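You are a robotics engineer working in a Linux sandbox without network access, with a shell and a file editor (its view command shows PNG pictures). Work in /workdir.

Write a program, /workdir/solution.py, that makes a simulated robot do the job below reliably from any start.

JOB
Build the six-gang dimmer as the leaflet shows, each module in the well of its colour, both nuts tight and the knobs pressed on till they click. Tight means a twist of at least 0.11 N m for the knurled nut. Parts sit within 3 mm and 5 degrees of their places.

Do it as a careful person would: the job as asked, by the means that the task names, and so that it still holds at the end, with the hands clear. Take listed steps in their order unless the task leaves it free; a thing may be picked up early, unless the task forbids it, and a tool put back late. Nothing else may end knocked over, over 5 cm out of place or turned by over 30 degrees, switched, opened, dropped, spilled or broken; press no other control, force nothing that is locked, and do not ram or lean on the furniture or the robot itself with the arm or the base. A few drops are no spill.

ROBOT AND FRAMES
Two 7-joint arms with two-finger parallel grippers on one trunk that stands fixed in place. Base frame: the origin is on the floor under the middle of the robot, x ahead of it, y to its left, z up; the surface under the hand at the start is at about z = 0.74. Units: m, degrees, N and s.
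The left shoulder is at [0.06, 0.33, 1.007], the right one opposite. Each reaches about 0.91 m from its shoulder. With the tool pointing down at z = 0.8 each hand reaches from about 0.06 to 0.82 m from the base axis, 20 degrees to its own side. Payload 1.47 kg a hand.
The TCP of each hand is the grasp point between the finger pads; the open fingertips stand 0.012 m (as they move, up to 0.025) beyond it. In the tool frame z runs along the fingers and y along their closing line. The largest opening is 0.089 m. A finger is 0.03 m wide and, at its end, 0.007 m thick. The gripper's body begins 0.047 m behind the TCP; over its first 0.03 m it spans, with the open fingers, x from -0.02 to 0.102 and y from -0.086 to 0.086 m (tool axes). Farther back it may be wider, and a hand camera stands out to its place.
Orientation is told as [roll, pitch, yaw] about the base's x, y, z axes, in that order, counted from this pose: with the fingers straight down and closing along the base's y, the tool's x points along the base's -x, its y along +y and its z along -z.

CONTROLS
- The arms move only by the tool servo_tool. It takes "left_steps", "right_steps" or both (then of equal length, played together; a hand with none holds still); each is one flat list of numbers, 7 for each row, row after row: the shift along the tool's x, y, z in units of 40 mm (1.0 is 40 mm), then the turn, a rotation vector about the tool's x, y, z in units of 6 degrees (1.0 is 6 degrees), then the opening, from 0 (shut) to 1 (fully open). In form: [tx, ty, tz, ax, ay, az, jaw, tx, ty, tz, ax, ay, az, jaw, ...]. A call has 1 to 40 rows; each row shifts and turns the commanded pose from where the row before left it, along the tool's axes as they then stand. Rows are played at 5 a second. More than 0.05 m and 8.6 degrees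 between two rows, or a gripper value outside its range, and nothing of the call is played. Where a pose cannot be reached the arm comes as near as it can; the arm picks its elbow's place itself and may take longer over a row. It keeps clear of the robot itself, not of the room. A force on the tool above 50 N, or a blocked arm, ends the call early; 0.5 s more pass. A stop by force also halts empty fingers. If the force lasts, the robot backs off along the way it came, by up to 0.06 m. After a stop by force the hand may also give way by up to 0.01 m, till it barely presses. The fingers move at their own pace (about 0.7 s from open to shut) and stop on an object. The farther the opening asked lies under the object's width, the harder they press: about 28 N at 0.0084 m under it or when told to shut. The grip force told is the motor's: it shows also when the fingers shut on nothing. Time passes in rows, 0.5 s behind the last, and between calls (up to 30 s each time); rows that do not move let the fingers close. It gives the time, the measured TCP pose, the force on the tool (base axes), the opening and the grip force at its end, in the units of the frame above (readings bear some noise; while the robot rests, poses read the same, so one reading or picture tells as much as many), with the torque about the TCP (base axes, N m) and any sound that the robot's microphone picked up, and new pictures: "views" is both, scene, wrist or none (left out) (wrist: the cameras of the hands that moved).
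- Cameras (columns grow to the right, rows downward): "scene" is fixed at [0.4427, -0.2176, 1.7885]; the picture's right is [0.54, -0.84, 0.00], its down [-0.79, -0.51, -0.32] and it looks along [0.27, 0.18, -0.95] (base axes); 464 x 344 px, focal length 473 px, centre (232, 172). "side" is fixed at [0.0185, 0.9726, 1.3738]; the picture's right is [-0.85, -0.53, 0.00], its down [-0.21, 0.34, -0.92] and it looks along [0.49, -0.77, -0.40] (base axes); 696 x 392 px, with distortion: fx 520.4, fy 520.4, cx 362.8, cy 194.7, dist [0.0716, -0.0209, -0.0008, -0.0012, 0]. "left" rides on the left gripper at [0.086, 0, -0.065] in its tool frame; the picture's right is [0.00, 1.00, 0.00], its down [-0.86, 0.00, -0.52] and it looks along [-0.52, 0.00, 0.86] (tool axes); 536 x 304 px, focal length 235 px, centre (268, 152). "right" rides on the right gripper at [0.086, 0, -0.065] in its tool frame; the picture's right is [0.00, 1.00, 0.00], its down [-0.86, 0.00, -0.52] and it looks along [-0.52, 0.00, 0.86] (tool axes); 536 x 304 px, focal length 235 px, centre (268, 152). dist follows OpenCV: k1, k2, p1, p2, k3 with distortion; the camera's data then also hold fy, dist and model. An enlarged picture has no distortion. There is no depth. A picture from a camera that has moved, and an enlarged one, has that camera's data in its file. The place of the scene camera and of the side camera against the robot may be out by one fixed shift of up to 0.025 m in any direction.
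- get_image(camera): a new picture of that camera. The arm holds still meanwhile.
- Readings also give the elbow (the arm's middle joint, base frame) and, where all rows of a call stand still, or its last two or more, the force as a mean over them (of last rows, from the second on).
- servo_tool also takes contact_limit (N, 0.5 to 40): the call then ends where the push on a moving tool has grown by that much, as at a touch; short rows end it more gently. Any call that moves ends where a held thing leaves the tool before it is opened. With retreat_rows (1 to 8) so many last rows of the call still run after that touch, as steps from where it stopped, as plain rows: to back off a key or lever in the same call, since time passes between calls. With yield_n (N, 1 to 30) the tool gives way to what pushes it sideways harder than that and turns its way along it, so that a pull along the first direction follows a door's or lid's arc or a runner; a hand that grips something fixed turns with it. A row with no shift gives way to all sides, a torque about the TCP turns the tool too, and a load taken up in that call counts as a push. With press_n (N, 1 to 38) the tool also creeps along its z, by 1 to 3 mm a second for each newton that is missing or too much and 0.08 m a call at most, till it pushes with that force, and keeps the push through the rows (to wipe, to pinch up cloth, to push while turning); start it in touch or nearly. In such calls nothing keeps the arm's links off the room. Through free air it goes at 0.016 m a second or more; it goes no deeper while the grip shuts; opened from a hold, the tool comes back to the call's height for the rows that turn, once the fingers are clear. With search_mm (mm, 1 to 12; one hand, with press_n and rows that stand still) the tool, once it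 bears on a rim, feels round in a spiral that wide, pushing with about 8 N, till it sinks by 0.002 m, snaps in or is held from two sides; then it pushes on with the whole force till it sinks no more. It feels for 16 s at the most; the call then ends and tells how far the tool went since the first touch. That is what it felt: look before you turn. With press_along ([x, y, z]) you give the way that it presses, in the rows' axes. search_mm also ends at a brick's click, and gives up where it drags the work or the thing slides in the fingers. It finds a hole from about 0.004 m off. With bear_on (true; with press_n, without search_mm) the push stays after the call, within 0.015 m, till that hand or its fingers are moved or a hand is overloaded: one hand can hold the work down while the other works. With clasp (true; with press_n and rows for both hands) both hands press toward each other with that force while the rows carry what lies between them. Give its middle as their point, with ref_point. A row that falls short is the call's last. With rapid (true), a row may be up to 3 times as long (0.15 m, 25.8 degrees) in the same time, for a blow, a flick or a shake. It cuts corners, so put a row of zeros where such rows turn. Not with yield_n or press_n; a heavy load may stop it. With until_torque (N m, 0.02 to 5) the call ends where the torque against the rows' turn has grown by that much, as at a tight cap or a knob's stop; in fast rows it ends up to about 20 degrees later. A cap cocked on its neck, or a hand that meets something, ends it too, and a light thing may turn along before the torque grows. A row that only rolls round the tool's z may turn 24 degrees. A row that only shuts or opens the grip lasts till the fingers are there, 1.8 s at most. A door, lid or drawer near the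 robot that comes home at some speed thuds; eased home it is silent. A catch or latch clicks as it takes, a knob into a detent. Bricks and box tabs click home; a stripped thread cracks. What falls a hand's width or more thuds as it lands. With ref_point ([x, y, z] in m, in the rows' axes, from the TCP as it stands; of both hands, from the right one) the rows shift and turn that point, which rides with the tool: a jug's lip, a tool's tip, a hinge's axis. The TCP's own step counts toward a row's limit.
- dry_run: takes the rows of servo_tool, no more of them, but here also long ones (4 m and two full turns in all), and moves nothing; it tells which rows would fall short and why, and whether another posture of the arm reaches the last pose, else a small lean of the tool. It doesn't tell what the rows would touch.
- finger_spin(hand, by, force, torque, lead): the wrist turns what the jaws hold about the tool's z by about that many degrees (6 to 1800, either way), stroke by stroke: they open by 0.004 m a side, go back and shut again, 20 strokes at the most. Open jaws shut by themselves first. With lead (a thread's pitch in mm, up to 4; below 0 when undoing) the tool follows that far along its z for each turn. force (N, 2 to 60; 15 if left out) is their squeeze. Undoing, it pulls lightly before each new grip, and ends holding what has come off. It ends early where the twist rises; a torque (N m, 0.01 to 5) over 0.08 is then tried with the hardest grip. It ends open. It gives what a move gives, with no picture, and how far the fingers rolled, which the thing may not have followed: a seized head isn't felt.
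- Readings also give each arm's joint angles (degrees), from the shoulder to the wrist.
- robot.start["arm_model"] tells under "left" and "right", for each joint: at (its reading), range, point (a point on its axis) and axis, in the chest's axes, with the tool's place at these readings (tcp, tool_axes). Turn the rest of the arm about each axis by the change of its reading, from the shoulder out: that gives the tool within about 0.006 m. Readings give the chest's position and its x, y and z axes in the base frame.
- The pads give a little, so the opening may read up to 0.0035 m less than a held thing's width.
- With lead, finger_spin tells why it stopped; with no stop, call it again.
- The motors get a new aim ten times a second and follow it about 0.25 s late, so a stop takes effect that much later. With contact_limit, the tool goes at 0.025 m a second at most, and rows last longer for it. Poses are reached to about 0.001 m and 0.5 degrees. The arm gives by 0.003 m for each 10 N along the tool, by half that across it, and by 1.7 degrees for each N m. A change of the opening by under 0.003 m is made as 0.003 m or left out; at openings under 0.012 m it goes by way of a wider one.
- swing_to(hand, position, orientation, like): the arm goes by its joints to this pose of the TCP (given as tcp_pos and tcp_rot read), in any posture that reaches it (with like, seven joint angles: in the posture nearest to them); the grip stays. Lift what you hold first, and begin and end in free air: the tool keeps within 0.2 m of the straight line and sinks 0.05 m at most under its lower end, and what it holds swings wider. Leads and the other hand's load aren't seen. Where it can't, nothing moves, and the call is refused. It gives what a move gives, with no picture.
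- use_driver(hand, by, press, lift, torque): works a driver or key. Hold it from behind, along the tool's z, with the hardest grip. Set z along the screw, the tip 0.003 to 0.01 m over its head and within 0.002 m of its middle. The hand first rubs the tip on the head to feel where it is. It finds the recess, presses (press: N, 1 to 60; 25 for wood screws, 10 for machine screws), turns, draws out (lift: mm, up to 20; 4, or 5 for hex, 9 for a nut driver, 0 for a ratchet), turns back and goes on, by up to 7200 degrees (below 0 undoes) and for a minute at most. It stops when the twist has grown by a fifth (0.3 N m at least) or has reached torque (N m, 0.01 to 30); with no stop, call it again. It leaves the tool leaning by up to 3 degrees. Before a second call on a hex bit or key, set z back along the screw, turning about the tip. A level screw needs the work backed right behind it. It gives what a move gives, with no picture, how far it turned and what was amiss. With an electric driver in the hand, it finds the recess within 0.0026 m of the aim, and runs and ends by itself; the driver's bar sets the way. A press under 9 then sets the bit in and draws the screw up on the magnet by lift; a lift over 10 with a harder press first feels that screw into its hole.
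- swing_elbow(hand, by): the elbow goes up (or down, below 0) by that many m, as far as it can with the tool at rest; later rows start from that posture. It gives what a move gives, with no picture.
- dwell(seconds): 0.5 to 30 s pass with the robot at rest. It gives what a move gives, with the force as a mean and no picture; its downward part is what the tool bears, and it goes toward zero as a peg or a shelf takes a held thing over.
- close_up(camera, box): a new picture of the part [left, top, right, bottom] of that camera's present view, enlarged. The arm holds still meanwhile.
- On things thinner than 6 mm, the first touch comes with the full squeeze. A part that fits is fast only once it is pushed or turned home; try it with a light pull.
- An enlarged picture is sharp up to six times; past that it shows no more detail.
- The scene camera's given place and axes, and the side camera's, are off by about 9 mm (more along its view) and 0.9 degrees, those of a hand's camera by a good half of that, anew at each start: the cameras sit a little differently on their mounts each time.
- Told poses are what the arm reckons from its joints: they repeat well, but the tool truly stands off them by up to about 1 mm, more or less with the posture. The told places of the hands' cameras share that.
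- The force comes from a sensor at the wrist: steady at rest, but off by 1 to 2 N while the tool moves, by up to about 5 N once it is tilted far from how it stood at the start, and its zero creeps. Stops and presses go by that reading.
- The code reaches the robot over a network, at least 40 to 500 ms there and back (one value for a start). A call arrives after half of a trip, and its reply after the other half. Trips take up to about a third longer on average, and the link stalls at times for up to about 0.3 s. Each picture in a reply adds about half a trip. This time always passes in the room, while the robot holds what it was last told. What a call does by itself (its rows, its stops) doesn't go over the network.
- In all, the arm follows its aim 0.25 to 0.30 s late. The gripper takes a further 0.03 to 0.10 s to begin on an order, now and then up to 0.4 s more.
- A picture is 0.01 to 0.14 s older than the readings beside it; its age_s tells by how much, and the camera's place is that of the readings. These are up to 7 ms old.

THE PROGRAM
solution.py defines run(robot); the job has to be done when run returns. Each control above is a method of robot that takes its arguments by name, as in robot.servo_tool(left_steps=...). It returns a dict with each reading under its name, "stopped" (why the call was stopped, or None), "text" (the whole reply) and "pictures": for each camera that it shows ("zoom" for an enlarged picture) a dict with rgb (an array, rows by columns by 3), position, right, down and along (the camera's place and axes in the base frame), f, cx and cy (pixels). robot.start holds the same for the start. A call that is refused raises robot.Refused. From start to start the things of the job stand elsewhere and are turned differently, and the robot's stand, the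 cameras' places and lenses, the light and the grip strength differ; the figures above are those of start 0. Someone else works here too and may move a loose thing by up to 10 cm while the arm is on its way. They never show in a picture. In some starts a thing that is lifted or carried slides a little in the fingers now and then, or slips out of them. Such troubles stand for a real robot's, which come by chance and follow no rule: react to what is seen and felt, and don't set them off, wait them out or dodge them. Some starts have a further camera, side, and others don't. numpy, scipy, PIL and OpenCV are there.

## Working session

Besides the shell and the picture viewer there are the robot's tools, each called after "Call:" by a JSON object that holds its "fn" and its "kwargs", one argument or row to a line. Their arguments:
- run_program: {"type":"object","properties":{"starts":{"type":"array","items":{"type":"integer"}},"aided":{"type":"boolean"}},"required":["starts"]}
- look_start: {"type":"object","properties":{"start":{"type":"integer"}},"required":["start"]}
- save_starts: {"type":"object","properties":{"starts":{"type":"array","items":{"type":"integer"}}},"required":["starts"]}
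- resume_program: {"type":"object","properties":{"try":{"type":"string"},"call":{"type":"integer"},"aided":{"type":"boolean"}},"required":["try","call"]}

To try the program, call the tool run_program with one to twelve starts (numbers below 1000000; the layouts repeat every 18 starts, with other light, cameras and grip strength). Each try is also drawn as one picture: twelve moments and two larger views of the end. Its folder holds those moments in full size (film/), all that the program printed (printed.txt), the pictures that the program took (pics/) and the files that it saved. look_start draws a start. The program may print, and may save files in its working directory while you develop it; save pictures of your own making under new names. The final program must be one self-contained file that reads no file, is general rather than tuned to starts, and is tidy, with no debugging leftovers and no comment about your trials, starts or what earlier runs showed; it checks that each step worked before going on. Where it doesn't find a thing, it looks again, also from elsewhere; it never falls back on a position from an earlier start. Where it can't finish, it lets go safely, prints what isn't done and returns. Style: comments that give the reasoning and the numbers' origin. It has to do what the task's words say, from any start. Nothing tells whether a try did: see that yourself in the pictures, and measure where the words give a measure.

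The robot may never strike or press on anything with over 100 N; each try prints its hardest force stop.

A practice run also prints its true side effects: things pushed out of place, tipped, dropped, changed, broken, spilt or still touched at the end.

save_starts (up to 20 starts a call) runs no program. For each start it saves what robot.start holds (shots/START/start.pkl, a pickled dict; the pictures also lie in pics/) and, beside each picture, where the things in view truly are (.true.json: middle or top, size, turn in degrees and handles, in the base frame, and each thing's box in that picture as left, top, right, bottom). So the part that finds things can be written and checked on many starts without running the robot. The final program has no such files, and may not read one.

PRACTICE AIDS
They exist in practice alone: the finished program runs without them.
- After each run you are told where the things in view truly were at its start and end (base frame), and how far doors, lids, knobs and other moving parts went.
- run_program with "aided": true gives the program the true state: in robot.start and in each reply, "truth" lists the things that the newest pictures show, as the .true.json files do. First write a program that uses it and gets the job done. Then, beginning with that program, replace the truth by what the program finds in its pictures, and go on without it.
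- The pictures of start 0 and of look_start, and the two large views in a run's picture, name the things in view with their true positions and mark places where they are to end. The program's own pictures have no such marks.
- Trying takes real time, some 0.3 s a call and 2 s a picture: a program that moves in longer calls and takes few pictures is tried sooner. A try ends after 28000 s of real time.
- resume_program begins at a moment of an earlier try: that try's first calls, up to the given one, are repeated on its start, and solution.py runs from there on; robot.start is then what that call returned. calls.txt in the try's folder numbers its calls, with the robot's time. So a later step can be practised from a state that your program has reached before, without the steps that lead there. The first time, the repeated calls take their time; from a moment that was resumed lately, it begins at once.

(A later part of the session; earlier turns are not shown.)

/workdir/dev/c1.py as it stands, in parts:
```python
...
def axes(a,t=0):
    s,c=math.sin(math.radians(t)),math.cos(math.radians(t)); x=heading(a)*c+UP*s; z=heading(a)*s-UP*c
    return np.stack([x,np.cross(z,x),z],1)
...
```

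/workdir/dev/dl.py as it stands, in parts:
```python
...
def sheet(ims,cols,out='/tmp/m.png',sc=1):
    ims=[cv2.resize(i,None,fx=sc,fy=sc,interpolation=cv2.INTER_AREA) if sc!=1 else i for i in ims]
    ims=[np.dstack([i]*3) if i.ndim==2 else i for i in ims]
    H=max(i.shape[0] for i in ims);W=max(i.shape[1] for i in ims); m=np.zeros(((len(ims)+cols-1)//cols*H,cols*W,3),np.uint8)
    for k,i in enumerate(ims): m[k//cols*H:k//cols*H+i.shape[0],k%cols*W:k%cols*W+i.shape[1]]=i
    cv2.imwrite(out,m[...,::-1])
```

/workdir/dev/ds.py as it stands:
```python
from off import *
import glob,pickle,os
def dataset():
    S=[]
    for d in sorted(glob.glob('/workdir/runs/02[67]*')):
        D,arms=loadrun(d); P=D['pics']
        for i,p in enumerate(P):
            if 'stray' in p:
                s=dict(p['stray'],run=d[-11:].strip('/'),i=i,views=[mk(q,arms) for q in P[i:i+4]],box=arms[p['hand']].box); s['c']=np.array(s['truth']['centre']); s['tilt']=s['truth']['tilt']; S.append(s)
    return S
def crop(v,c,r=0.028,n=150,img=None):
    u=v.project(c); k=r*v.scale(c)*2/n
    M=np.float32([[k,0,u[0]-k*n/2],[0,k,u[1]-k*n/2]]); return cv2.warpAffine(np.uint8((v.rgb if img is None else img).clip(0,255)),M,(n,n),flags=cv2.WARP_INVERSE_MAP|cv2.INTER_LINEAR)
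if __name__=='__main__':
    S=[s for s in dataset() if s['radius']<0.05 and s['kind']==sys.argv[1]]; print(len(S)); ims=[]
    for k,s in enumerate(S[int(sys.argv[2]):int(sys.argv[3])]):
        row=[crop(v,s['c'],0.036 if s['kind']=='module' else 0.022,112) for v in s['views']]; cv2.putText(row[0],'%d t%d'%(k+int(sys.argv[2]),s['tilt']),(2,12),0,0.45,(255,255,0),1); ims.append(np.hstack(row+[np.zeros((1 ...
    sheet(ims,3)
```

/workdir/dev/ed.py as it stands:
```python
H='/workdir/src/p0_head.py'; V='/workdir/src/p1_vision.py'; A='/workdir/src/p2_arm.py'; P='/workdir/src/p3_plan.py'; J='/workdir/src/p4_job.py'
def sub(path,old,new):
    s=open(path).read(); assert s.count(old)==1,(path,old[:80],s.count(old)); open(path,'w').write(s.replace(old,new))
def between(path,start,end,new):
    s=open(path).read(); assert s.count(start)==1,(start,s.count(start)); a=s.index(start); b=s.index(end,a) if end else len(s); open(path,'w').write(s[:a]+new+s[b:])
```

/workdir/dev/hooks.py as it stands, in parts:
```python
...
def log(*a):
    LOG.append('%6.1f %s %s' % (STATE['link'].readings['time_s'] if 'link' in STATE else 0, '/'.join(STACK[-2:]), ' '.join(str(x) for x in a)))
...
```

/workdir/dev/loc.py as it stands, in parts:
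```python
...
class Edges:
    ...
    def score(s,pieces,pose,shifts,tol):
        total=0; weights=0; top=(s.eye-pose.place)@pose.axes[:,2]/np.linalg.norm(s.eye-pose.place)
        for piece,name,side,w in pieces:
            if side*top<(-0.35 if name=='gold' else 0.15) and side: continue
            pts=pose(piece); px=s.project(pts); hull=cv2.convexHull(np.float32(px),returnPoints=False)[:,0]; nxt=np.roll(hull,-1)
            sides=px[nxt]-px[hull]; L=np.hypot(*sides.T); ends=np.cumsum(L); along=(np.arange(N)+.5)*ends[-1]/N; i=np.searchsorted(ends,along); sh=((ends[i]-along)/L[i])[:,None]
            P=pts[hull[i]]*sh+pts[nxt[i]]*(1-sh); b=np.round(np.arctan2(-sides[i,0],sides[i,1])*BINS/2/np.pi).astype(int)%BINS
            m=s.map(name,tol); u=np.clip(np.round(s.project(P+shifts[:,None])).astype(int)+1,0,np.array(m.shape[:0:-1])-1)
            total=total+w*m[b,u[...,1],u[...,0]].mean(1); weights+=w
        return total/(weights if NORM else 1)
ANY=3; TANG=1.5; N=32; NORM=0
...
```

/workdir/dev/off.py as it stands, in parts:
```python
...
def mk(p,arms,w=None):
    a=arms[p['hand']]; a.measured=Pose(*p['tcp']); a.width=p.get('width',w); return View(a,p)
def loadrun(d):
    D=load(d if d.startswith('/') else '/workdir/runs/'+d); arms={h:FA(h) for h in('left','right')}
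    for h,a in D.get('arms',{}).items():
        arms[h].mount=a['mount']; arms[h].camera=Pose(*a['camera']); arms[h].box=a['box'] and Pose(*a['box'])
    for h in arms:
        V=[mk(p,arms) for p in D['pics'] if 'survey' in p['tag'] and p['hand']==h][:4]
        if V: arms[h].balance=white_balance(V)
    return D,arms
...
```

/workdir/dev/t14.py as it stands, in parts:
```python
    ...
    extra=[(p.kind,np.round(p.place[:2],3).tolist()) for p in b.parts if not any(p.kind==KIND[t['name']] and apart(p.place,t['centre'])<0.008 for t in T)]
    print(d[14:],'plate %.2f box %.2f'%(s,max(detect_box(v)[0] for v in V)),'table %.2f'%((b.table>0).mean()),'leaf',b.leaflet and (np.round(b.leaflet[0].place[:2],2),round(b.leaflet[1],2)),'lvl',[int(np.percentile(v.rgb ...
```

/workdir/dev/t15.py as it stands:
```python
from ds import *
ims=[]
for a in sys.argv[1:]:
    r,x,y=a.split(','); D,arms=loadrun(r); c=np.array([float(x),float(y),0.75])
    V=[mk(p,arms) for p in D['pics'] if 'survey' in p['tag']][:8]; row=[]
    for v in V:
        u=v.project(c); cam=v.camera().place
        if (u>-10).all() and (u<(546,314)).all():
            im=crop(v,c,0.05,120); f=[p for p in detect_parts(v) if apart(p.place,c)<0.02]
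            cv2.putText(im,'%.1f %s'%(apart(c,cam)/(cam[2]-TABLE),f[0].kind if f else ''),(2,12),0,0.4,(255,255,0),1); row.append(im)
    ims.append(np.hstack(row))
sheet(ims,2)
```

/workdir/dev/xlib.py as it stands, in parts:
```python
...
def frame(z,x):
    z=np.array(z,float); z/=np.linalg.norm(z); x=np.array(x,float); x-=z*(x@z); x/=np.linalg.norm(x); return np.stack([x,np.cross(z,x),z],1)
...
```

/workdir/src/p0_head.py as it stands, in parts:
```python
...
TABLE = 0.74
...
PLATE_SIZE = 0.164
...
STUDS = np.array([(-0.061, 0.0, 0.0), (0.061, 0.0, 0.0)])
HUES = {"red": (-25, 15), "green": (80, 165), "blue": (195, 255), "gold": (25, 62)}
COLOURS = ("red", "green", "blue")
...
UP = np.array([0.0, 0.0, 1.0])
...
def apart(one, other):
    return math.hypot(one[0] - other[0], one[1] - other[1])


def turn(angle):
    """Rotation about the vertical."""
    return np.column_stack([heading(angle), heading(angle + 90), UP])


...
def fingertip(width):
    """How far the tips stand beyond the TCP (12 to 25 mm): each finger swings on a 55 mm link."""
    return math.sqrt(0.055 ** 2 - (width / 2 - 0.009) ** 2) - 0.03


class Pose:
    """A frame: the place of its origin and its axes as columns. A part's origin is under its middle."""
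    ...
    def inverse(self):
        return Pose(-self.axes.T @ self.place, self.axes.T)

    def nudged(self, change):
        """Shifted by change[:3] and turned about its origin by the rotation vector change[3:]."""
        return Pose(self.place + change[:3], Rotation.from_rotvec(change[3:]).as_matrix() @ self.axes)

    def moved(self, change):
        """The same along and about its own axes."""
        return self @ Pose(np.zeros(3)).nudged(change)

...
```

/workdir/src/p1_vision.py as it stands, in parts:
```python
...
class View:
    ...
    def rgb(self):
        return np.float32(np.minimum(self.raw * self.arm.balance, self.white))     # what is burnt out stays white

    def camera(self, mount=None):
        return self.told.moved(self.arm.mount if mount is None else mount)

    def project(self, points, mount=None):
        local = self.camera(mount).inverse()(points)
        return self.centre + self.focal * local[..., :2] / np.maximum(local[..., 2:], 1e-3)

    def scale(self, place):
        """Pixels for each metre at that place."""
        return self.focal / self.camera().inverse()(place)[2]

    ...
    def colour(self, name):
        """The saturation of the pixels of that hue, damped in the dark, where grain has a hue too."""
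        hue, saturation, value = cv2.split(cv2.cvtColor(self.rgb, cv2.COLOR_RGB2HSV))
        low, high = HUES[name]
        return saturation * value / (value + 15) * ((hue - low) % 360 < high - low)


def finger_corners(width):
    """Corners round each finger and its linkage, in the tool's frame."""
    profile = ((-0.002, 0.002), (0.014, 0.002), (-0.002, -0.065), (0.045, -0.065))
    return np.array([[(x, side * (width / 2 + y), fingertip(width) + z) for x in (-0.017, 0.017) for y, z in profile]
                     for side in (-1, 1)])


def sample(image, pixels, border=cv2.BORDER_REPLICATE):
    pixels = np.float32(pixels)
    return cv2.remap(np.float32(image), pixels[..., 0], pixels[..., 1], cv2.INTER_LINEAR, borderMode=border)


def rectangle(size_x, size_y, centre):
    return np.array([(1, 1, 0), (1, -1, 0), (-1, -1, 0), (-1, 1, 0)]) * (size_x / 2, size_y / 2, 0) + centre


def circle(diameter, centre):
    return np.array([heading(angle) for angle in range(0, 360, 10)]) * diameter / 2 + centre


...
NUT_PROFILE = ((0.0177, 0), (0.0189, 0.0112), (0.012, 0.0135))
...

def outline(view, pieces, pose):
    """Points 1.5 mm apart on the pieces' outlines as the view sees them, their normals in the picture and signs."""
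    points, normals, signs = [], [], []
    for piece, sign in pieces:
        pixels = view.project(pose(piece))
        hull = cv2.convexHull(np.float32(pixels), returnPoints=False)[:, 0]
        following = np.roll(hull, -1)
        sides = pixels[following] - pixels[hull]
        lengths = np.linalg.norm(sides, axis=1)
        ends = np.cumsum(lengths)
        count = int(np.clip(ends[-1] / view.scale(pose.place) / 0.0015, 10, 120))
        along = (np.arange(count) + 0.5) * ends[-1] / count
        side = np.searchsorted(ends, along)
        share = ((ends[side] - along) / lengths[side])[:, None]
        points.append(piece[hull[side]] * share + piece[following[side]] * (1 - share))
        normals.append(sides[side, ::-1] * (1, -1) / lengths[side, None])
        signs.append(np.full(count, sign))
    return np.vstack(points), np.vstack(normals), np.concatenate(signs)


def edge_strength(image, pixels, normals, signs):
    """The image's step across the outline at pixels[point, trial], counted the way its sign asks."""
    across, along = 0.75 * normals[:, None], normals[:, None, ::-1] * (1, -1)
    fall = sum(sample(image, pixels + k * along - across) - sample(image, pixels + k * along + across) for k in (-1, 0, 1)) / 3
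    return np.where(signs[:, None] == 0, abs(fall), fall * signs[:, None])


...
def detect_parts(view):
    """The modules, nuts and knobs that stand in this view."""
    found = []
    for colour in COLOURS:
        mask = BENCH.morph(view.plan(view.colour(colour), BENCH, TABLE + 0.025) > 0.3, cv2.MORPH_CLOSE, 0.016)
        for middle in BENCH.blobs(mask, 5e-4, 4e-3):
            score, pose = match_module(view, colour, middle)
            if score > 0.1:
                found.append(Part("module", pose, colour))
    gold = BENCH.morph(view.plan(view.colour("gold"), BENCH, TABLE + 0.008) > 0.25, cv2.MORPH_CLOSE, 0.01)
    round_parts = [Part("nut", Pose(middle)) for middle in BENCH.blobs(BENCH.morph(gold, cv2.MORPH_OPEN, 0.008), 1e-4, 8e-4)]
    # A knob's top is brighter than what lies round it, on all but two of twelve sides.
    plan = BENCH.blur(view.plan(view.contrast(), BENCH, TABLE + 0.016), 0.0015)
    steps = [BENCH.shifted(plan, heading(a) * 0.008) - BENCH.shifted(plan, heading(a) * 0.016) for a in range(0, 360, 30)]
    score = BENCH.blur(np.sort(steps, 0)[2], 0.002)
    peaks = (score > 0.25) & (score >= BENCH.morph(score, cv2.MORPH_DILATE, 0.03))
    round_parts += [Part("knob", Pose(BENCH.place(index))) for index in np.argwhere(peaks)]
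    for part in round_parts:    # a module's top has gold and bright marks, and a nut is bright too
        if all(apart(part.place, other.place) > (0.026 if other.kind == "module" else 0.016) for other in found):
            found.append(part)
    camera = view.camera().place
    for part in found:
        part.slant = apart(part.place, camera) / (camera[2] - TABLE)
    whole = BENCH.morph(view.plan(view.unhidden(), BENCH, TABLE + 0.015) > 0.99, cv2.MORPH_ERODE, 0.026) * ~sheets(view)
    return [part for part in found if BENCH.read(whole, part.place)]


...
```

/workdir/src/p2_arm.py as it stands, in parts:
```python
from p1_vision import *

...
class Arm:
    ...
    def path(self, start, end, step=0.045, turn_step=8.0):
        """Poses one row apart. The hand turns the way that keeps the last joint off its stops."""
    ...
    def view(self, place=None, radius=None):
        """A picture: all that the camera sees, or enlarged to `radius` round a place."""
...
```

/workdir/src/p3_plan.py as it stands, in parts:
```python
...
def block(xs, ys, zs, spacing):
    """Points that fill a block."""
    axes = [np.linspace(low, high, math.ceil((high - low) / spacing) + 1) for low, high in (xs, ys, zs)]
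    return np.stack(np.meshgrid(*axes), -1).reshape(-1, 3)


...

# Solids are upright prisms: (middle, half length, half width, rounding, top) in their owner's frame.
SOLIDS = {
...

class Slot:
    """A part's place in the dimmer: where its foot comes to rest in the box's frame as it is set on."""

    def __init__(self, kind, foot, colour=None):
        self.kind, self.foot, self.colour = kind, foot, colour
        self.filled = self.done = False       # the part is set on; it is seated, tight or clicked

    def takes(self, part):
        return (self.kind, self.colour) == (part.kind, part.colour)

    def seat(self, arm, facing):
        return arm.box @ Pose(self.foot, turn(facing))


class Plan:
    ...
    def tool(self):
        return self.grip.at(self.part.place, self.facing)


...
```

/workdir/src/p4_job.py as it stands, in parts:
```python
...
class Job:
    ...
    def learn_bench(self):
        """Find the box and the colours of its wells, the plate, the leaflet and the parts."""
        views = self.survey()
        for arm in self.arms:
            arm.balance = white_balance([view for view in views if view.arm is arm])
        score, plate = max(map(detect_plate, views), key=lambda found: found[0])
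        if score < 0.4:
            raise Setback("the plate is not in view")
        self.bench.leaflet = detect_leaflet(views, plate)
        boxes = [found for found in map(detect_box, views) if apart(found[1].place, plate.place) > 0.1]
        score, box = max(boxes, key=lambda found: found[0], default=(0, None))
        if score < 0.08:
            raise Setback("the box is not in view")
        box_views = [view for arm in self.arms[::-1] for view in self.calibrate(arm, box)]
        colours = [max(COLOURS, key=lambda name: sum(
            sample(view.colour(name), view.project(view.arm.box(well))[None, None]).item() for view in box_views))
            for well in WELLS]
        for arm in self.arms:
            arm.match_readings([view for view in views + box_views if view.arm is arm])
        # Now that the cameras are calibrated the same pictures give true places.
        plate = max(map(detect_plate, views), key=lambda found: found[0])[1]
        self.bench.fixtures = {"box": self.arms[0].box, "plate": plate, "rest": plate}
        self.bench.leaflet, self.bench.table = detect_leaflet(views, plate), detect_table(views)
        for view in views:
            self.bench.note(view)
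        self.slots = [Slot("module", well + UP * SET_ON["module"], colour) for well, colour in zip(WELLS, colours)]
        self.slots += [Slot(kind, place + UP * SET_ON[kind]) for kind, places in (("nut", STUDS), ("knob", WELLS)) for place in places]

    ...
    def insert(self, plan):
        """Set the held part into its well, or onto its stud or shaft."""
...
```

View /tmp/m.png

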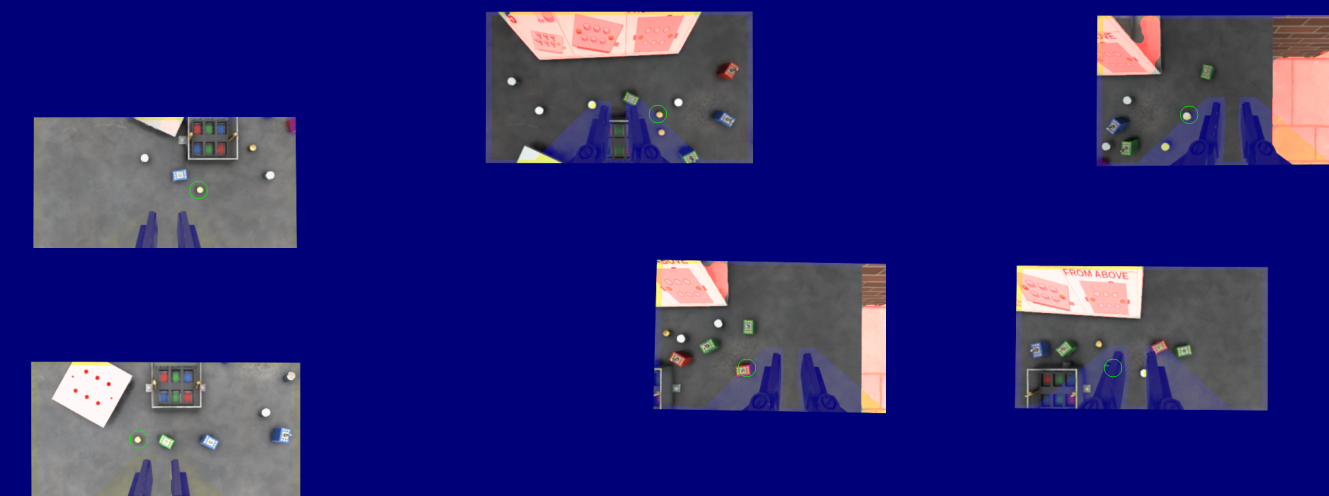

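```bash
cd /workdir/dev; cat > t17.py <<'E'
from ds import *
import p1_vision
D,arms=loadrun('028_start102'); ims=[]; seen=set()
def fc(width):
    pieces=(((-0.002, 0.002), (0.011, 0.002), (-0.002, -0.045), (0.017, -0.045)), ((0.0,-0.03),(0.018,-0.03),(-0.002,-0.065),(0.028,-0.065)))
    return np.array([[(x, side * (width / 2 + y), fingertip(width) + z) for x in (-0.017, 0.017) for y, z in profile] for side in (-1, 1) for profile in pieces])
D2,arms2=loadrun('027_start2')
for DD,aa in((D,arms),(D2,arms2)):
  for p in DD['pics']:
    k=(round(p['width'],2),p['f']<240)
    if k in seen or not k[1]: continue
    seen.add(k); v=mk(p,aa); im=np.uint8(255*(v.rgb/255)**0.5)
    for f in v.fingers: cv2.polylines(im,[cv2.convexHull(np.int32(v.project(f)))],True,(255,0,0),1)
    for f in v.tool(fc(p['width'])): cv2.polylines(im,[cv2.convexHull(np.int32(v.project(f)))],True,(0,255,0),1)
    cv2.putText(im,'%.3f'%p['width'],(3,20),0,0.6,(255,255,0),2); ims.append(im)
sheet(ims,3,sc=0.85)
D,arms=loadrun('026_start0'); v=[mk(p,arms) for p in D['pics'] if 'survey' in p['tag']][0]; u=np.int32(v.project(np.array([0.457,0.05,0.752]))); print(np.int32(100*v.colour('gold')[u[1]-9:u[1]+10,u[0]-9:u[0]+10]))
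E
python t17.py
```

```text
[[ 0  0  0  0  0  0  0  0  0  0  0  3  0  0  0  0  0  0  0]
 [ 0  0  0  1  1  0  2  3  0  0  9  8  7  0  0  0  0  0  0]
 [ 0  0  1  2  3  4  6 10 15 19 21 21 19 14  9  0  0  0  0]
 [ 0  0  0  4  7 12 18 24 27 29 30 30 28 26 20 11  0  0  0]
 [ 0  1  0  0 16 25 30 30 30 30 32 32 31 32 30 23 14  0  0]
 [ 1  2  0 14 26 32 30 28 27 28 31 33 32 31 30 29 24 13  0]
 [ 0  3  8 20 33 32 27  0 25 26 29 31 31 30 28 28 27 19  9]
 [ 1  4 11 25 33 28  0 22 23 24 26 27 28 28  0 26 25 22 14]
 [ 0  5 14 28 28  0  0 20 20 21 22 23 24 25 24  0  0 22 17]
 [ 0  6 15 27 25  0  0 17 17 18 19 20 21 22 22 22  0 21 19]
 [ 0  5 14 27 24  0  0 15 15 15 16 17 18 19 20 20  0 20 18]
 [ 0  0 11 23 24  0  0 13 13 13 14 14 15 16  0  0  0 17 15]
 [ 0  0  8 19 24 20  0 12 11 12 12 12 13 14 13  0  0 15 12]
 [ 0  0  6 15 25 23  0  0 11 11 10 10 11 11  0  0  0 12  8]
 [ 0  0  4 10 20 25 21  0  0  0  0  0  0  0  0  0  0 10  5]
 [ 0  0  0  4 11 18 22 20  0  0  0  0  0  0  0  0 10  7  0]
 [ 0  0  0  2  4  9 14 17 16 14  0  0  0  0 12 10  7  5  3]
 [ 0  0  1  1  1  3  6  9 11 11  9  8  8  8  7  5  4  3  2]
 [ 0  0  0  0  0  1  3  4  5  6  5  5  0  4  3  2  2  2  1]]
```

View /tmp/m.png

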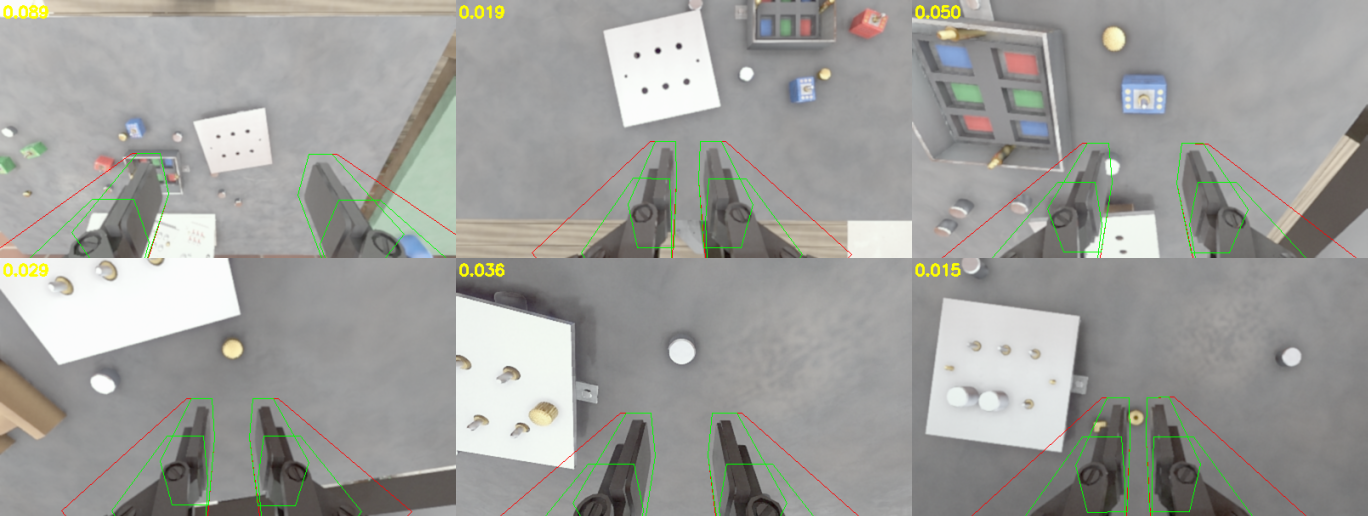

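```bash
cd /workdir; python - <<'E'
import sys; sys.path.insert(0,'dev')
from ed import *
between(V,"def finger_corners(width):","def sample(",'''def finger_corners(width):
    """Corners round each finger and round its linkage, in the tool's frame."""
    profiles = (((-0.002, 0.002), (0.011, 0.002), (-0.002, -0.045), (0.017, -0.045)),
                ((0, -0.03), (0.018, -0.03), (-0.002, -0.07), (0.031, -0.07)))
    return np.array([[(x, side * (width / 2 + y), fingertip(width) + z) for x in (-0.017, 0.017) for y, z in profile]
                     for side in (-1, 1) for profile in profiles])


''')
sub(H,'"gold": (25, 62)','"gold": (25, 75)')
sub(V,"TABLE + 0.008) > 0.25, cv2.MORPH_CLOSE, 0.01)","TABLE + 0.008) > 0.15, cv2.MORPH_CLOSE, 0.012)")
E
cd dev; sed -i "s/print(d\[14:\]/(miss or extra or len(b.parts)!=14) and print(d[14:]/; s/'plate %.2f box %.2f'%(s,max(detect_box(v)\[0\] for v in V)),'table %.2f'%((b.table>0).mean()),'leaf',b.leaflet and (np.round(b.leaflet\[0\].place\[:2\],2),round(b.leaflet\[1\],2)),//" t14.py; python t14.py 028 027 026 025 024 | cut -c1-300
```

```text
024_start12 lvl [93, 100] 15 MISS [('knob', [0.668, 0.134])] EXTRA [('knob', [0.664, 0.126]), ('knob', [0.658, -0.13])]
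025_start10 lvl [106, 122] 15 MISS [] EXTRA [('nut', [0.604, -0.163])]
025_start11 lvl [88, 86] 24 MISS [('module', [0.641, -0.296]), ('module', [0.708, -0.179]), ('module', [0.713, -0.511]), ('module', [0.746, -0.27]), ('module', [0.728, 0.103]), ('nut', [0.678, -0.235]), ('knob', [0.818, -0.183]), ('knob', [0.625, -0.212]), ('knob', [0.631, 0.145])] EXTRA [('module',
025_start14 lvl [112, 101] 13 MISS [('nut', [0.626, 0.248])] EXTRA []
025_start7 lvl [136, 132] 13 MISS [('knob', [0.673, 0.476])] EXTRA []
026_start3 lvl [112, 124] 14 MISS [] EXTRA [('nut', [0.617, -0.44])]
027_start11 lvl [88, 85] 13 MISS [('knob', [0.631, 0.145])] EXTRA []
027_start12 lvl [93, 98] 15 MISS [] EXTRA [('nut', [0.62, -0.196])]
028_start102 lvl [94, 103] 15 MISS [] EXTRA [('nut', [0.62, -0.191])]
028_start104 lvl [88, 105] 13 MISS [('nut', [0.626, 0.248])] EXTRA []
```

```bash
cd /workdir/dev; python t15.py 025_start10,0.604,-0.163 026_start3,0.617,-0.44 028_start102,0.62,-0.191 027_start12,0.62,-0.196 027_start11,0.631,0.145
```

```text
(no output)
```

View /tmp/m.png

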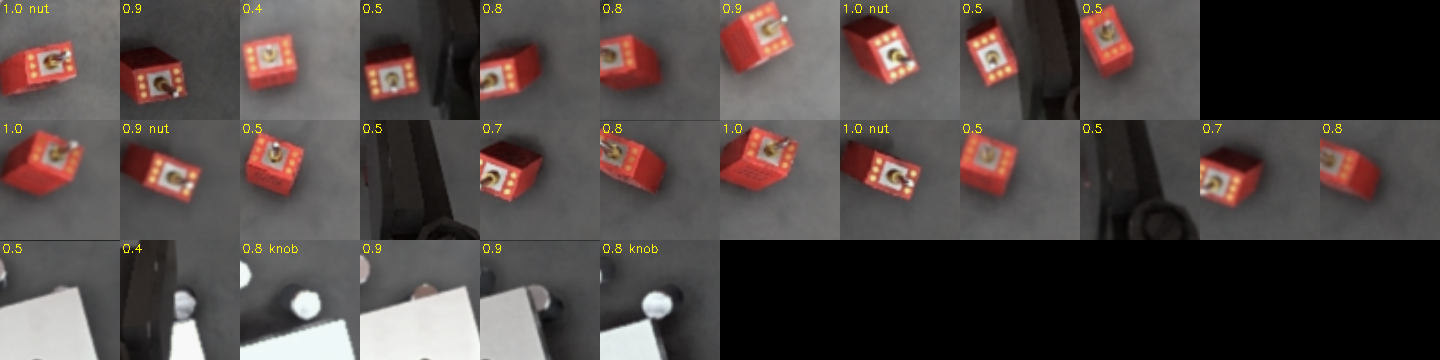

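```bash
cd /workdir; python - <<'E'
import sys; sys.path.insert(0,'dev')
from ed import *
sub('dev/loc.py',"total=total+w*m[b,u[...,1],u[...,0]].mean(1); weights+=w","total=total+w*(m[b,u[...,1],u[...,0]].mean(1)-(BASE if side else 0)); weights+=w")
sub('dev/loc.py',"ANY=3;","BASE=0.3; ANY=3;")
E
cd dev; (python loc.py knob near | cut -c1-100 | awk '{print}' > /tmp/k.txt; grep -c . /tmp/k.txt; grep BAD /tmp/k.txt; awk '{printf "%s/%s ",$3,$5}' /tmp/k.txt; echo) ; python loc.py nut near;  cp /tmp/m.png /tmp/n.png; python loc.py module near
```

```text
26
24 q 0.30 alt 0.24 [0.29 0.19] err [-0.8 -0.9  9.1] tilt 83/87 1.7s BAD
0.58/0.45 0.76/0.50 0.55/0.43 0.78/0.52 0.46/0.38 0.75/0.50 0.61/0.43 0.47/0.42 0.51/0.46 0.75/0.49 0.78/0.50 0.55/0.41 0.52/0.38 0.73/0.50 0.51/0.36 0.40/0.30 0.49/0.37 0.49/0.38 0.80/0.53 0.52/0.38 0.72/0.48 0.49/0.44 0.56/0.47 0.55/0.42 0.30/0.24 0.68/0.38 
0 q 0.63 alt 0.51 [0.41 0.22] err [-0.2  0.1 -0.5] tilt 178/180 1.7s 
1 q 0.32 alt 0.30 [0.36 0.27] err [-2.6  1.7 -1.2] tilt 102/86 1.6s BAD
2 q 0.58 alt 0.49 [0.44 0.37] err [ 0.  -1.1 -0. ] tilt 176/180 1.6s 
3 q 0.47 alt 0.47 [0.45 0.18] err [ 0.2  1.4 -0.1] tilt 84/86 1.6s 
4 q 0.25 alt 0.23 [0.33 0.16] err [2.5 1.5 2.2] tilt 101/89 1.7s BAD
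5 q 0.26 alt 0.25 [0.36 0.36] err [-1.  -0.8 -0.3] tilt 10/86 2.2s BAD
6 q 0.39 alt 0.33 [0.37 0.23] err [-1.1  0.2 -0.8] tilt 4/0 2.0s 
7 q 0.22 alt 0.20 [0.35 0.25] err [ 0.5 -2.  -1.4] tilt 61/0 2.0s BAD
8 q 0.22 alt 0.21 [0.29 0.23] err [ 0.1 -0.9 -0.7] tilt 98/0 2.1s BAD
9 q 0.51 alt 0.50 [0.39 0.2 ] err [-0.1 -0.6  0.7] tilt 96/86 1.6s 
10 q 0.60 alt 0.51 [0.3  0.21] err [-0.1 -0.2  0. ] tilt 177/180 1.6s 
11 q 0.42 alt 0.39 [0.38 0.25] err [-0.6  0.2  0.5] tilt 3/0 2.1s 
12 q 0.56 alt 0.44 [0.38 0.36] err [-1.  -0.4 -0.8] tilt 87/86 1.6s 
0 q 0.47 alt 0.43 [0.31 0.29] err [-5.3 -0.3 -5.4] tilt 41/42 3.0s 
1 q 0.47 alt 0.46 [0.3  0.22] err [-4.5  2.1 -6.6] tilt 39/41 2.9s 
2 q 0.59 alt 0.51 [0.29 0.29] err [-7.7  1.5  0.7] tilt 88/90 2.8s 
3 q 0.53 alt 0.46 [0.24 0.17] err [-4.9  5.5  0.7] tilt 88/90 2.7s 
4 q 0.42 alt 0.39 [0.25 0.25] err [ 5.3  3.3 -0.5] tilt 86/90 2.8s 
5 q 0.48 alt 0.44 [0.29 0.26] err [-0.7  0.3 -7.6] tilt 1/0 2.8s 
6 q 0.54 alt 0.52 [0.24 0.22] err [-6.6  6.3  0.2] tilt 87/90 2.6s BAD
7 q 0.56 alt 0.51 [0.28 0.26] err [ 3.4  7.5 -0.1] tilt 89/90 2.6s 
8 q 0.42 alt 0.40 [0.27 0.24] err [-3.  -7.7  0.5] tilt 87/90 2.5s 
9 q 0.45 alt 0.40 [0.23 0.15] err [-7.  -2.4 -0.4] tilt 90/90 2.6s 
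10 q 0.51 alt 0.40 [0.25 0.23] err [-3.2  6.   0.3] tilt 86/90 2.5s 
11 q 0.36 alt 0.27 [0.3  0.15] err [ 6.8 -3.3  3. ] tilt 88/90 2.6s 
12 q 0.54 alt 0.49 [0.34 0.3 ] err [4.  6.5 0.7] tilt 89/90 2.7s 
13 q 0.52 alt 0.51 [0.16 0.16] err [ 6.6 -4.   0.6] tilt 88/90 2.8s 
14 q 0.60 alt 0.53 [0.22 0.22] err [1.6 7.8 0.2] tilt 90/90 2.6s 
```

View /tmp/n.png

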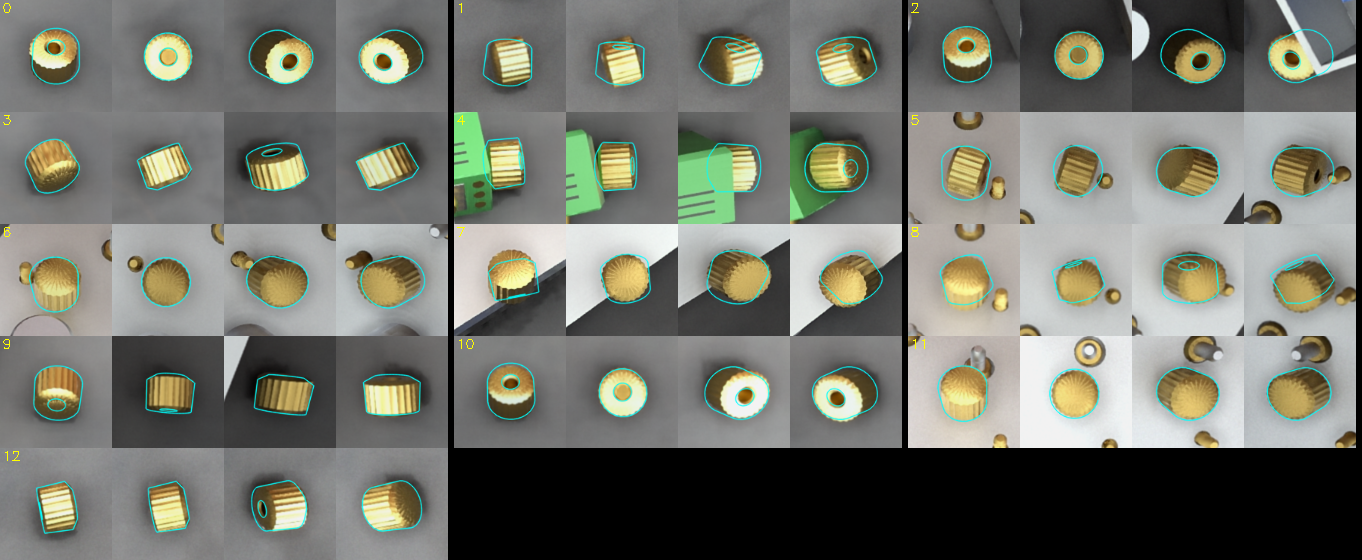

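View /tmp/m.png

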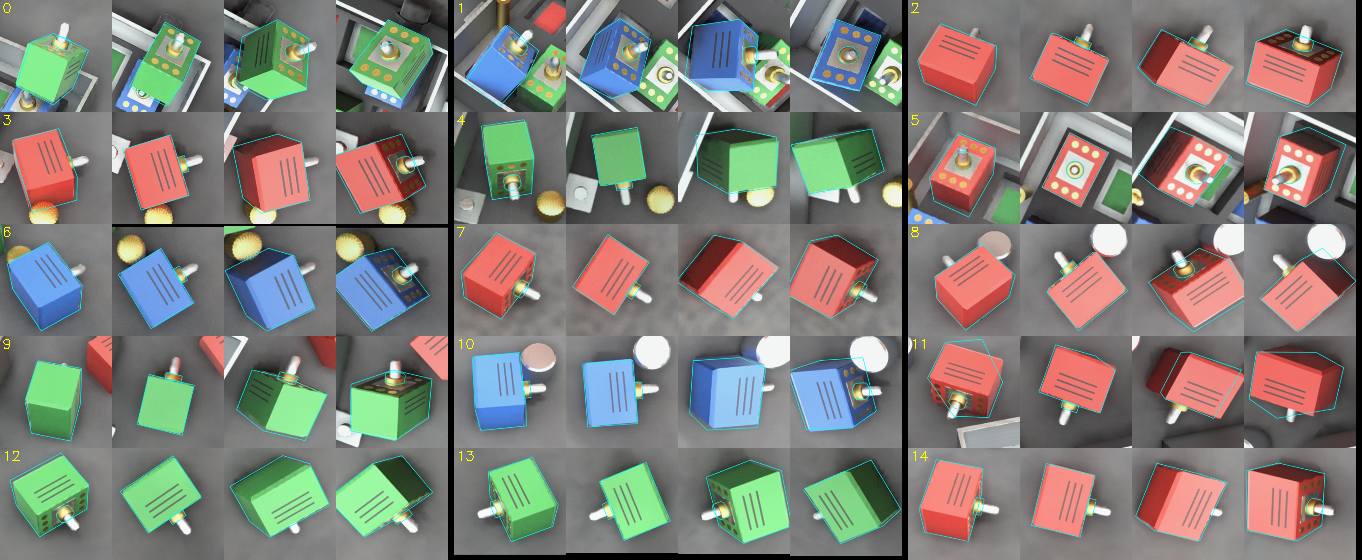

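```bash
cd /workdir; cat > src/p1z_fallen.py <<'E'
from p1_vision import *

# ------------------------------------------------------------------- seeing parts that have fallen

def rings(*profile):
    return np.vstack([circle(diameter, (0, 0, z)) for diameter, z in profile])


def cube(count, step):
    return (np.moveaxis(np.indices((2 * count + 1,) * 3), 0, -1).reshape(-1, 3) - count) * step


# A part's body, the height of its middle, and the radius of a ball of about its size.
BODIES = {
    "module": (np.vstack([rectangle(0.027, 0.038, (0, 0, z)) for z in (0, 0.03)]), 0.015, 0.021),
    "knob": (rings((0.0232, 0), (0.024, 0.0146), (0.0216, 0.016)), 0.008, 0.0118),
    "nut": (rings(*NUT_PROFILE), 0.0068, 0.0095),
}
# Outlines besides the body's: (piece, kind of edge, the end that it is on: 1 top, -1 bottom).
MARKS = {
    "module": [(rings((0.0105, 0.03), (0.0105, 0.0345)), "gold", 1), (rectangle(0.0181, 0.0181, (0, 0, 0.03)), "pale", 1)],
    "knob": [(rings((0.0216, 0.016)), "any", 1), (rings((0.0232, 0)), "any", -1), (rings((0.0075, 0)), "any", -1)],
    "nut": [(rings((0.0177, 0)), "any", -1), (rings((0.006, 0)), "hole", -1)],
}


class Edges:
    """A view's edges round a place, sorted by direction, so that an outline gains only from those that run its way."""

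    DIRECTIONS, POINTS = 24, 32

    def __init__(self, view, place):
        self.view, self.camera, self.to_camera, self.maps = view, view.camera().place, view.camera().inverse(), {}
        self.shrink = min(1, 1 / (0.0004 * view.scale(place)))     # 0.4 mm a pixel is fine enough
        self.scale = view.scale(place) * self.shrink

    def project(self, points):
        local = self.to_camera(points)
        return (self.view.centre + 0.5 + self.view.focal * local[..., :2] / local[..., 2:]) * self.shrink - 0.5

    def strengths(self, name):
        """For each direction, how sharply the named image falls that way, from 0 to 1. "any" takes rises too."""
        if name in HUES:
            image = np.minimum(self.view.colour(name) / 0.4, 1)
        else:
            shade = 3 * np.log(self.view.rgb + 10)
            image = {"any": shade, "hole": -shade.mean(2), "pale": np.median(shade, 2)}[name]
        image = cv2.resize(np.float32(image), None, fx=self.shrink, fy=self.shrink, interpolation=cv2.INTER_AREA)
        unhidden = cv2.resize(self.view.unhidden(), image.shape[1::-1])
        right, down = (cv2.Sobel(image, cv2.CV_32F, *order) / 4 for order in ((1, 0), (0, 1)))
        for cos, sin, _ in map(heading, np.arange(self.DIRECTIONS) * 360 / self.DIRECTIONS):
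            across, along = -right * cos - down * sin, abs(right * sin - down * cos)
            if name == "any":
                across, along = abs(across).max(2), along.max(2)
            step = np.maximum(across - 1.5 * along, 0)
            yield np.float32(step / (step + 0.3) * unhidden)

    def near(self, name, leeway):
        """The same, spread out by `leeway` and with an empty border."""
        if name not in self.maps:
            self.maps[name] = list(self.strengths(name))
        if (name, leeway) not in self.maps:
            radius = leeway * self.scale
            disc = cv2.getStructuringElement(cv2.MORPH_ELLIPSE, (2 * round(radius) + 1,) * 2)
            self.maps[name, leeway] = np.array([np.pad(cv2.GaussianBlur(cv2.dilate(image, disc), (0, 0), max(0.6, radius / 2)), 1)
                                                for image in self.maps[name]])
        return self.maps[name, leeway]

    def follow(self, corners, names, shifts, leeway):
        """The mean edge strength along the outline of a convex piece, for each of its shifts."""
        pixels = self.project(corners)
        points, normals = trace(corners, pixels, self.POINTS)
        direction = np.round(np.arctan2(normals[:, 1], normals[:, 0]) * self.DIRECTIONS / (2 * np.pi)).astype(int) % self.DIRECTIONS
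        maps = [self.near(name, leeway) for name in names]
        at = np.clip(np.round(self.project(points + shifts[:, None])).astype(int) + 1, 0, np.array(maps[0].shape[:0:-1]) - 1)
        return np.mean([each[direction, at[..., 1], at[..., 0]].mean(1) for each in maps], 0)


def locate(kind, colour, views, places, tries=3):
    """Score and pose of the best match for a part that lies any way up with its middle near one of the places."""
    body, height, radius = BODIES[kind]
    names = {"module": [colour], "knob": ["any"], "nut": ["gold", "any"]}[kind]
    middle, centre, random = UP * height, places.mean(0), np.random.default_rng(0)
    edges = [Edges(view, centre) for view in views]

    def score(pose, shifts, leeway):
        total = 0
        for each in edges:
            total = total + each.follow(pose(body - middle), names, shifts, leeway)
            upward = pose.inverse()(each.camera)
            for piece, name, end in MARKS[kind]:
                if end * upward[2] > (-0.35 if name == "gold" else 0.15) * np.linalg.norm(upward):
                    # Mere clutter gives up to 0.3, so a mark that should show and does not counts against the pose.
                    total = total + 0.5 * (each.follow(pose(piece - middle), [name], shifts, leeway) - 0.3)
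        return total / len(edges)

    def ranked(poses, shifts, leeway):
        scores = [score(pose, shifts, leeway) for pose in poses]
        return sorted(((each.max(), Pose(pose.place + shifts[each.argmax()], pose.axes)) for each, pose in zip(scores, poses)),
                      key=lambda found: -found[0])

    def refine(pose, sizes):
        for size in sizes:
            turned = [pose.nudged(np.append(np.zeros(3), random.normal(0, 1.2 * size, 3))) for _ in range(16)]
            best, pose = ranked([pose] + turned, cube(1, size * radius / 2), size * radius / 2)[0]
        return best, pose

    # A ball of its size shows where to look; there all attitudes are tried, and the best few are refined.
    ball = centre + Rotation.random(300, random_state=0).apply(UP * radius)
    likely = sum(each.follow(ball, names, places - centre, radius / 4) for each in edges)
    attitudes = [turn(yaw) @ Rotation.from_euler("yz", (tilt, roll), degrees=True).inv().as_matrix().T
                 for tilt in range(0, 181, 30) for yaw in range(0, 360, 30) for roll in (0,)]
    attitudes = [Rotation.from_euler("ZYZ", (yaw, tilt, roll), degrees=True).as_matrix()
                 for tilt in range(0, 181, 30) for yaw in range(0, 360, 20 if tilt % 180 else 360)
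                 for roll in (range(0, 180, 30 if tilt % 180 else 15) if kind == "module" else [0])]
    found = []
    for _ in range(tries):
        place = places[likely.argmax()]
        likely[np.linalg.norm(places - place, axis=1) < radius] = -1
        rough = ranked([Pose(place, axes) for axes in attitudes], cube(2, 0.14 * radius), 0.12 * radius)
        found += [refine(pose, (0.2, 0.14, 0.1)) for _, pose in rough[:4]]
    found = [refine(pose, (0.1, 0.07, 0.07, 0.04, 0.04)) for _, pose in sorted(found, key=lambda each: -each[0])[:3]]
    # Turned end for end, a body looks much the same.
    pose = max(found, key=lambda each: each[0])[1]
    found.append(refine(pose.moved(np.array([0, 0, 0, 0, np.pi, 0])), (0.1, 0.07, 0.07, 0.04, 0.04)))
    best, pose = max(found, key=lambda each: each[0])
    return best, pose @ Pose(-middle)
E
python - <<'E'
import sys; sys.path.insert(0,'dev')
from ed import *
F='/workdir/src/p1z_fallen.py'
between(F,'    attitudes = [turn(yaw) @','    attitudes = [Rotation.from_euler("ZYZ"','')
between(V,"def outline(view, pieces, pose):","def edge_strength(",'''def trace(piece, pixels, count):
    """So many points evenly along the outline of a convex piece, and their normals in the picture."""
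    hull = cv2.convexHull(np.float32(pixels), returnPoints=False)[:, 0]
    following = np.roll(hull, -1)
    sides = pixels[following] - pixels[hull]
    lengths = np.hypot(*sides.T)
    ends = np.cumsum(lengths)
    along = (np.arange(count) + 0.5) * ends[-1] / count
    side = np.searchsorted(ends, along)
    share = ((ends[side] - along) / lengths[side])[:, None]
    return piece[hull[side]] * share + piece[following[side]] * (1 - share), sides[side, ::-1] * (1, -1) / lengths[side, None]


def outline(view, pieces, pose):
    """Points 1.5 mm apart on the pieces' outlines as the view sees them, their normals in the picture and signs."""
    traces = []
    for piece, sign in pieces:
        pixels = view.project(pose(piece))
        length = cv2.arcLength(cv2.convexHull(np.float32(pixels)), True) / view.scale(pose.place)
        count = int(np.clip(length / 0.0015, 10, 120))
        traces.append((*trace(piece, pixels, count), np.full(count, sign)))
    return [np.concatenate(each) for each in zip(*traces)]


''')
sub(A,"from p1_vision import *","from p1z_fallen import *")
sub(V,'''    for part in round_parts:    # a module's top has gold and bright marks, and a nut is bright too
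        if all(apart(part.place, other.place) > (0.026 if other.kind == "module" else 0.016) for other in found):
            found.append(part)
''','''    for part in round_parts:    # a module's top has gold and bright marks, and a nut is bright too
        pixel = view.project(part.place + UP * 0.01)
        if all(np.linalg.norm(view.project(other.place + UP * height) - pixel) > size * view.scale(part.place)
               for other in found for height, size in [(0.03, 0.026) if other.kind == "module" else (0.01, 0.016)]):
            found.append(part)
''')
between(P,"# Solids are upright prisms","class Slot:",'''# Solids are prisms: (middle, half length, half width, rounding, bottom, top) in their owner's frame.
SOLIDS = {
    "module": [((0, 0), 0.0135, 0.019, 0, 0, 0.03), ((0, 0), 0, 0, 0.005, 0, 0.035), ((0, 0), 0, 0, 0.003, 0, 0.045)],
    "knob": [((0, 0), 0, 0, 0.012, 0, 0.016)],
    "nut": [((0, 0), 0, 0, 0.009, 0, 0.0135)],
    "plate": [((0, 0), PLATE_SIZE / 2, PLATE_SIZE / 2, 0, -0.006, 0)],
    "shade": [((0, 0), PLATE_SIZE / 2, PLATE_SIZE / 2, 0, -0.04, 0)],       # no hand comes down into the room under the plate
    "rest": [((0, 0), 0.05, 0.033, 0, -0.04, -0.028)] + [((x, 0), 0.007, 0.05, 0, -0.04, -0.002) for x in (-0.05, 0.05)],
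    # The wells, the lugs, and on each side two walls, a stud and the conduit's stub (which is on one side only).
    "box": [((0, 0), 0.069, 0.069, 0, -0.004, 0.009), ((0, 0), 0.091, 0.011, 0, -0.004, 0.002)] + [
        solid for side in (-1, 1) for solid in (
            ((side * 0.0675, 0), 0.0015, 0.069, 0, 0, 0.031), ((0, side * 0.0675), 0.069, 0.0015, 0, 0, 0.031),
            ((side * 0.061, 0), 0, 0, 0.005, 0, 0.031), ((side * 0.061, 0), 0, 0, 0.0025, 0, 0.042),
            ((side * 0.03, side * 0.075), 0.011, 0.01, 0, -0.004, 0.024))],
}


def distances(points, things):
    """How near each point is to any of the (kind, pose) things."""
    nearest = np.ones(len(points))
    for kind, pose in things:
        local = pose.inverse()(points)
        for middle, half_length, half_width, rounding, bottom, top in SOLIDS[kind]:
            beside = np.hypot(*np.maximum(abs(local[:, :2] - middle) - (half_length, half_width), 0).T) - rounding
            above = np.maximum(local[:, 2] - top, bottom - local[:, 2])
            nearest = np.minimum(nearest, np.hypot(np.maximum(beside, 0), np.maximum(above, 0)))
    return nearest


''')
E
cat > dev/loc.py <<'E'
from ds import *
import time
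from multiprocessing import Pool
def candidates(s,exclude_truth=False):
    body,h,r=BODIES[s['kind']]; R=s['radius']*(0.6 if s['radius']<0.05 else 1.1)
    C=block(s['near'][0]+np.array([-R,R]),s['near'][1]+np.array([-R,R]),(TABLE+0.006,TABLE+0.07),0.25*r)
    things=[(k,Pose(*p)) for k,p in s['fixtures'].items()]+[(f[0],Pose(f[2],s['box'].axes)) for f in s['filled']]
    d=np.minimum(distances(C,things),C[:,2]-TABLE); C=C[(d>0.4*h)&(d<1.3*r)]
    for k in list(s['others'])+([s['c']] if exclude_truth else []): C=C[np.linalg.norm(C-k,axis=1)>1.5*r]
    return C
def overlay(s,pose):
    row=[]
    for v in s['views']:
        im=np.uint8(v.rgb.clip(0,255)).copy()
        for piece,_,side in [(BODIES[s['kind']][0],0,0),MARKS[s['kind']][0 if s['kind']=='module' else -1]]:
            if side and s['kind']!='module' and side*(v.camera().place-pose.place)@pose.axes[:,2]<0: continue
            h=cv2.convexHull(np.int32(v.project(pose(piece))*16)); cv2.polylines(im,[h],True,(0,255,255),1,cv2.LINE_AA,4)
        row.append(crop(v,pose((0,0,BODIES[s['kind']][1])),0.036 if s['kind']=='module' else 0.022,112,im))
    return row
def one(k):
    s=S[k]; t=time.time(); q,p=locate(s['kind'],s['colour'],s['views'],candidates(s,'neg' in sys.argv[2]))
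    e=(p((0,0,{'module':0.0225,'knob':0.008,'nut':0.0068}[s['kind']]))-s['c'])*1000; bad=np.linalg.norm(e)>2.5 or abs(p.tilt-s['tilt'])>12
    row=overlay(s,p); cv2.putText(row[0],'%d %.2f'%(k,q),(2,12),0,0.45,(255,255,0),1)
    return k,q,bad,'%d q %.2f err %s tilt %d/%d %.1fs'%(k,q,np.round(e,1),p.tilt,s['tilt'],time.time()-t),np.hstack(row+[np.zeros((112,6,3),np.uint8)])
if __name__=='__main__':
    cv2.setNumThreads(0)
    S=[s for s in dataset() if (s['radius']<0.05)==('near' in sys.argv[2]) and s['kind']==sys.argv[1]]
    R=Pool(2).map(one,[k for k in range(len(S)) if len(sys.argv)<4 or str(k) in sys.argv[3:]],1)
    print(sys.argv[1:3],' '.join('%.2f%s'%(r[1],'!' if r[2] else '') for r in R),R[0][3][-5:])
    if 'neg' not in sys.argv[2]: print('\n'.join(r[3] for r in R if r[2]))
    sheet([r[4] for r in R],3)
E
cd dev; export OMP_NUM_THREADS=1; python loc.py knob near; python loc.py module near; python loc.py nut near
```

```text
['knob', 'near'] 0.84 1.09 0.81 1.13 0.70 1.07 0.86 0.71 0.78 1.06 1.12 0.84 0.79 1.05 0.79 0.63 0.76 0.75 1.14 0.80 1.01 0.73 0.86 0.86 0.63 1.00  3.1s

['module', 'near'] 0.65 0.57 0.66 0.55 0.45 0.76 0.55 0.58 0.40 0.47 0.53 0.57 0.59 0.56 0.59  7.3s

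['nut', 'near'] 0.73 0.55 0.80 0.48 0.29! 0.56 0.48 0.43 0.38 0.55 0.77 0.58! 0.56  4.4s
4 q 0.29 err [ 3.1  1.7 -0.7] tilt 9/89 3.8s
11 q 0.58 err [-0.4  0.3 -1.1] tilt 178/0 3.5s
```

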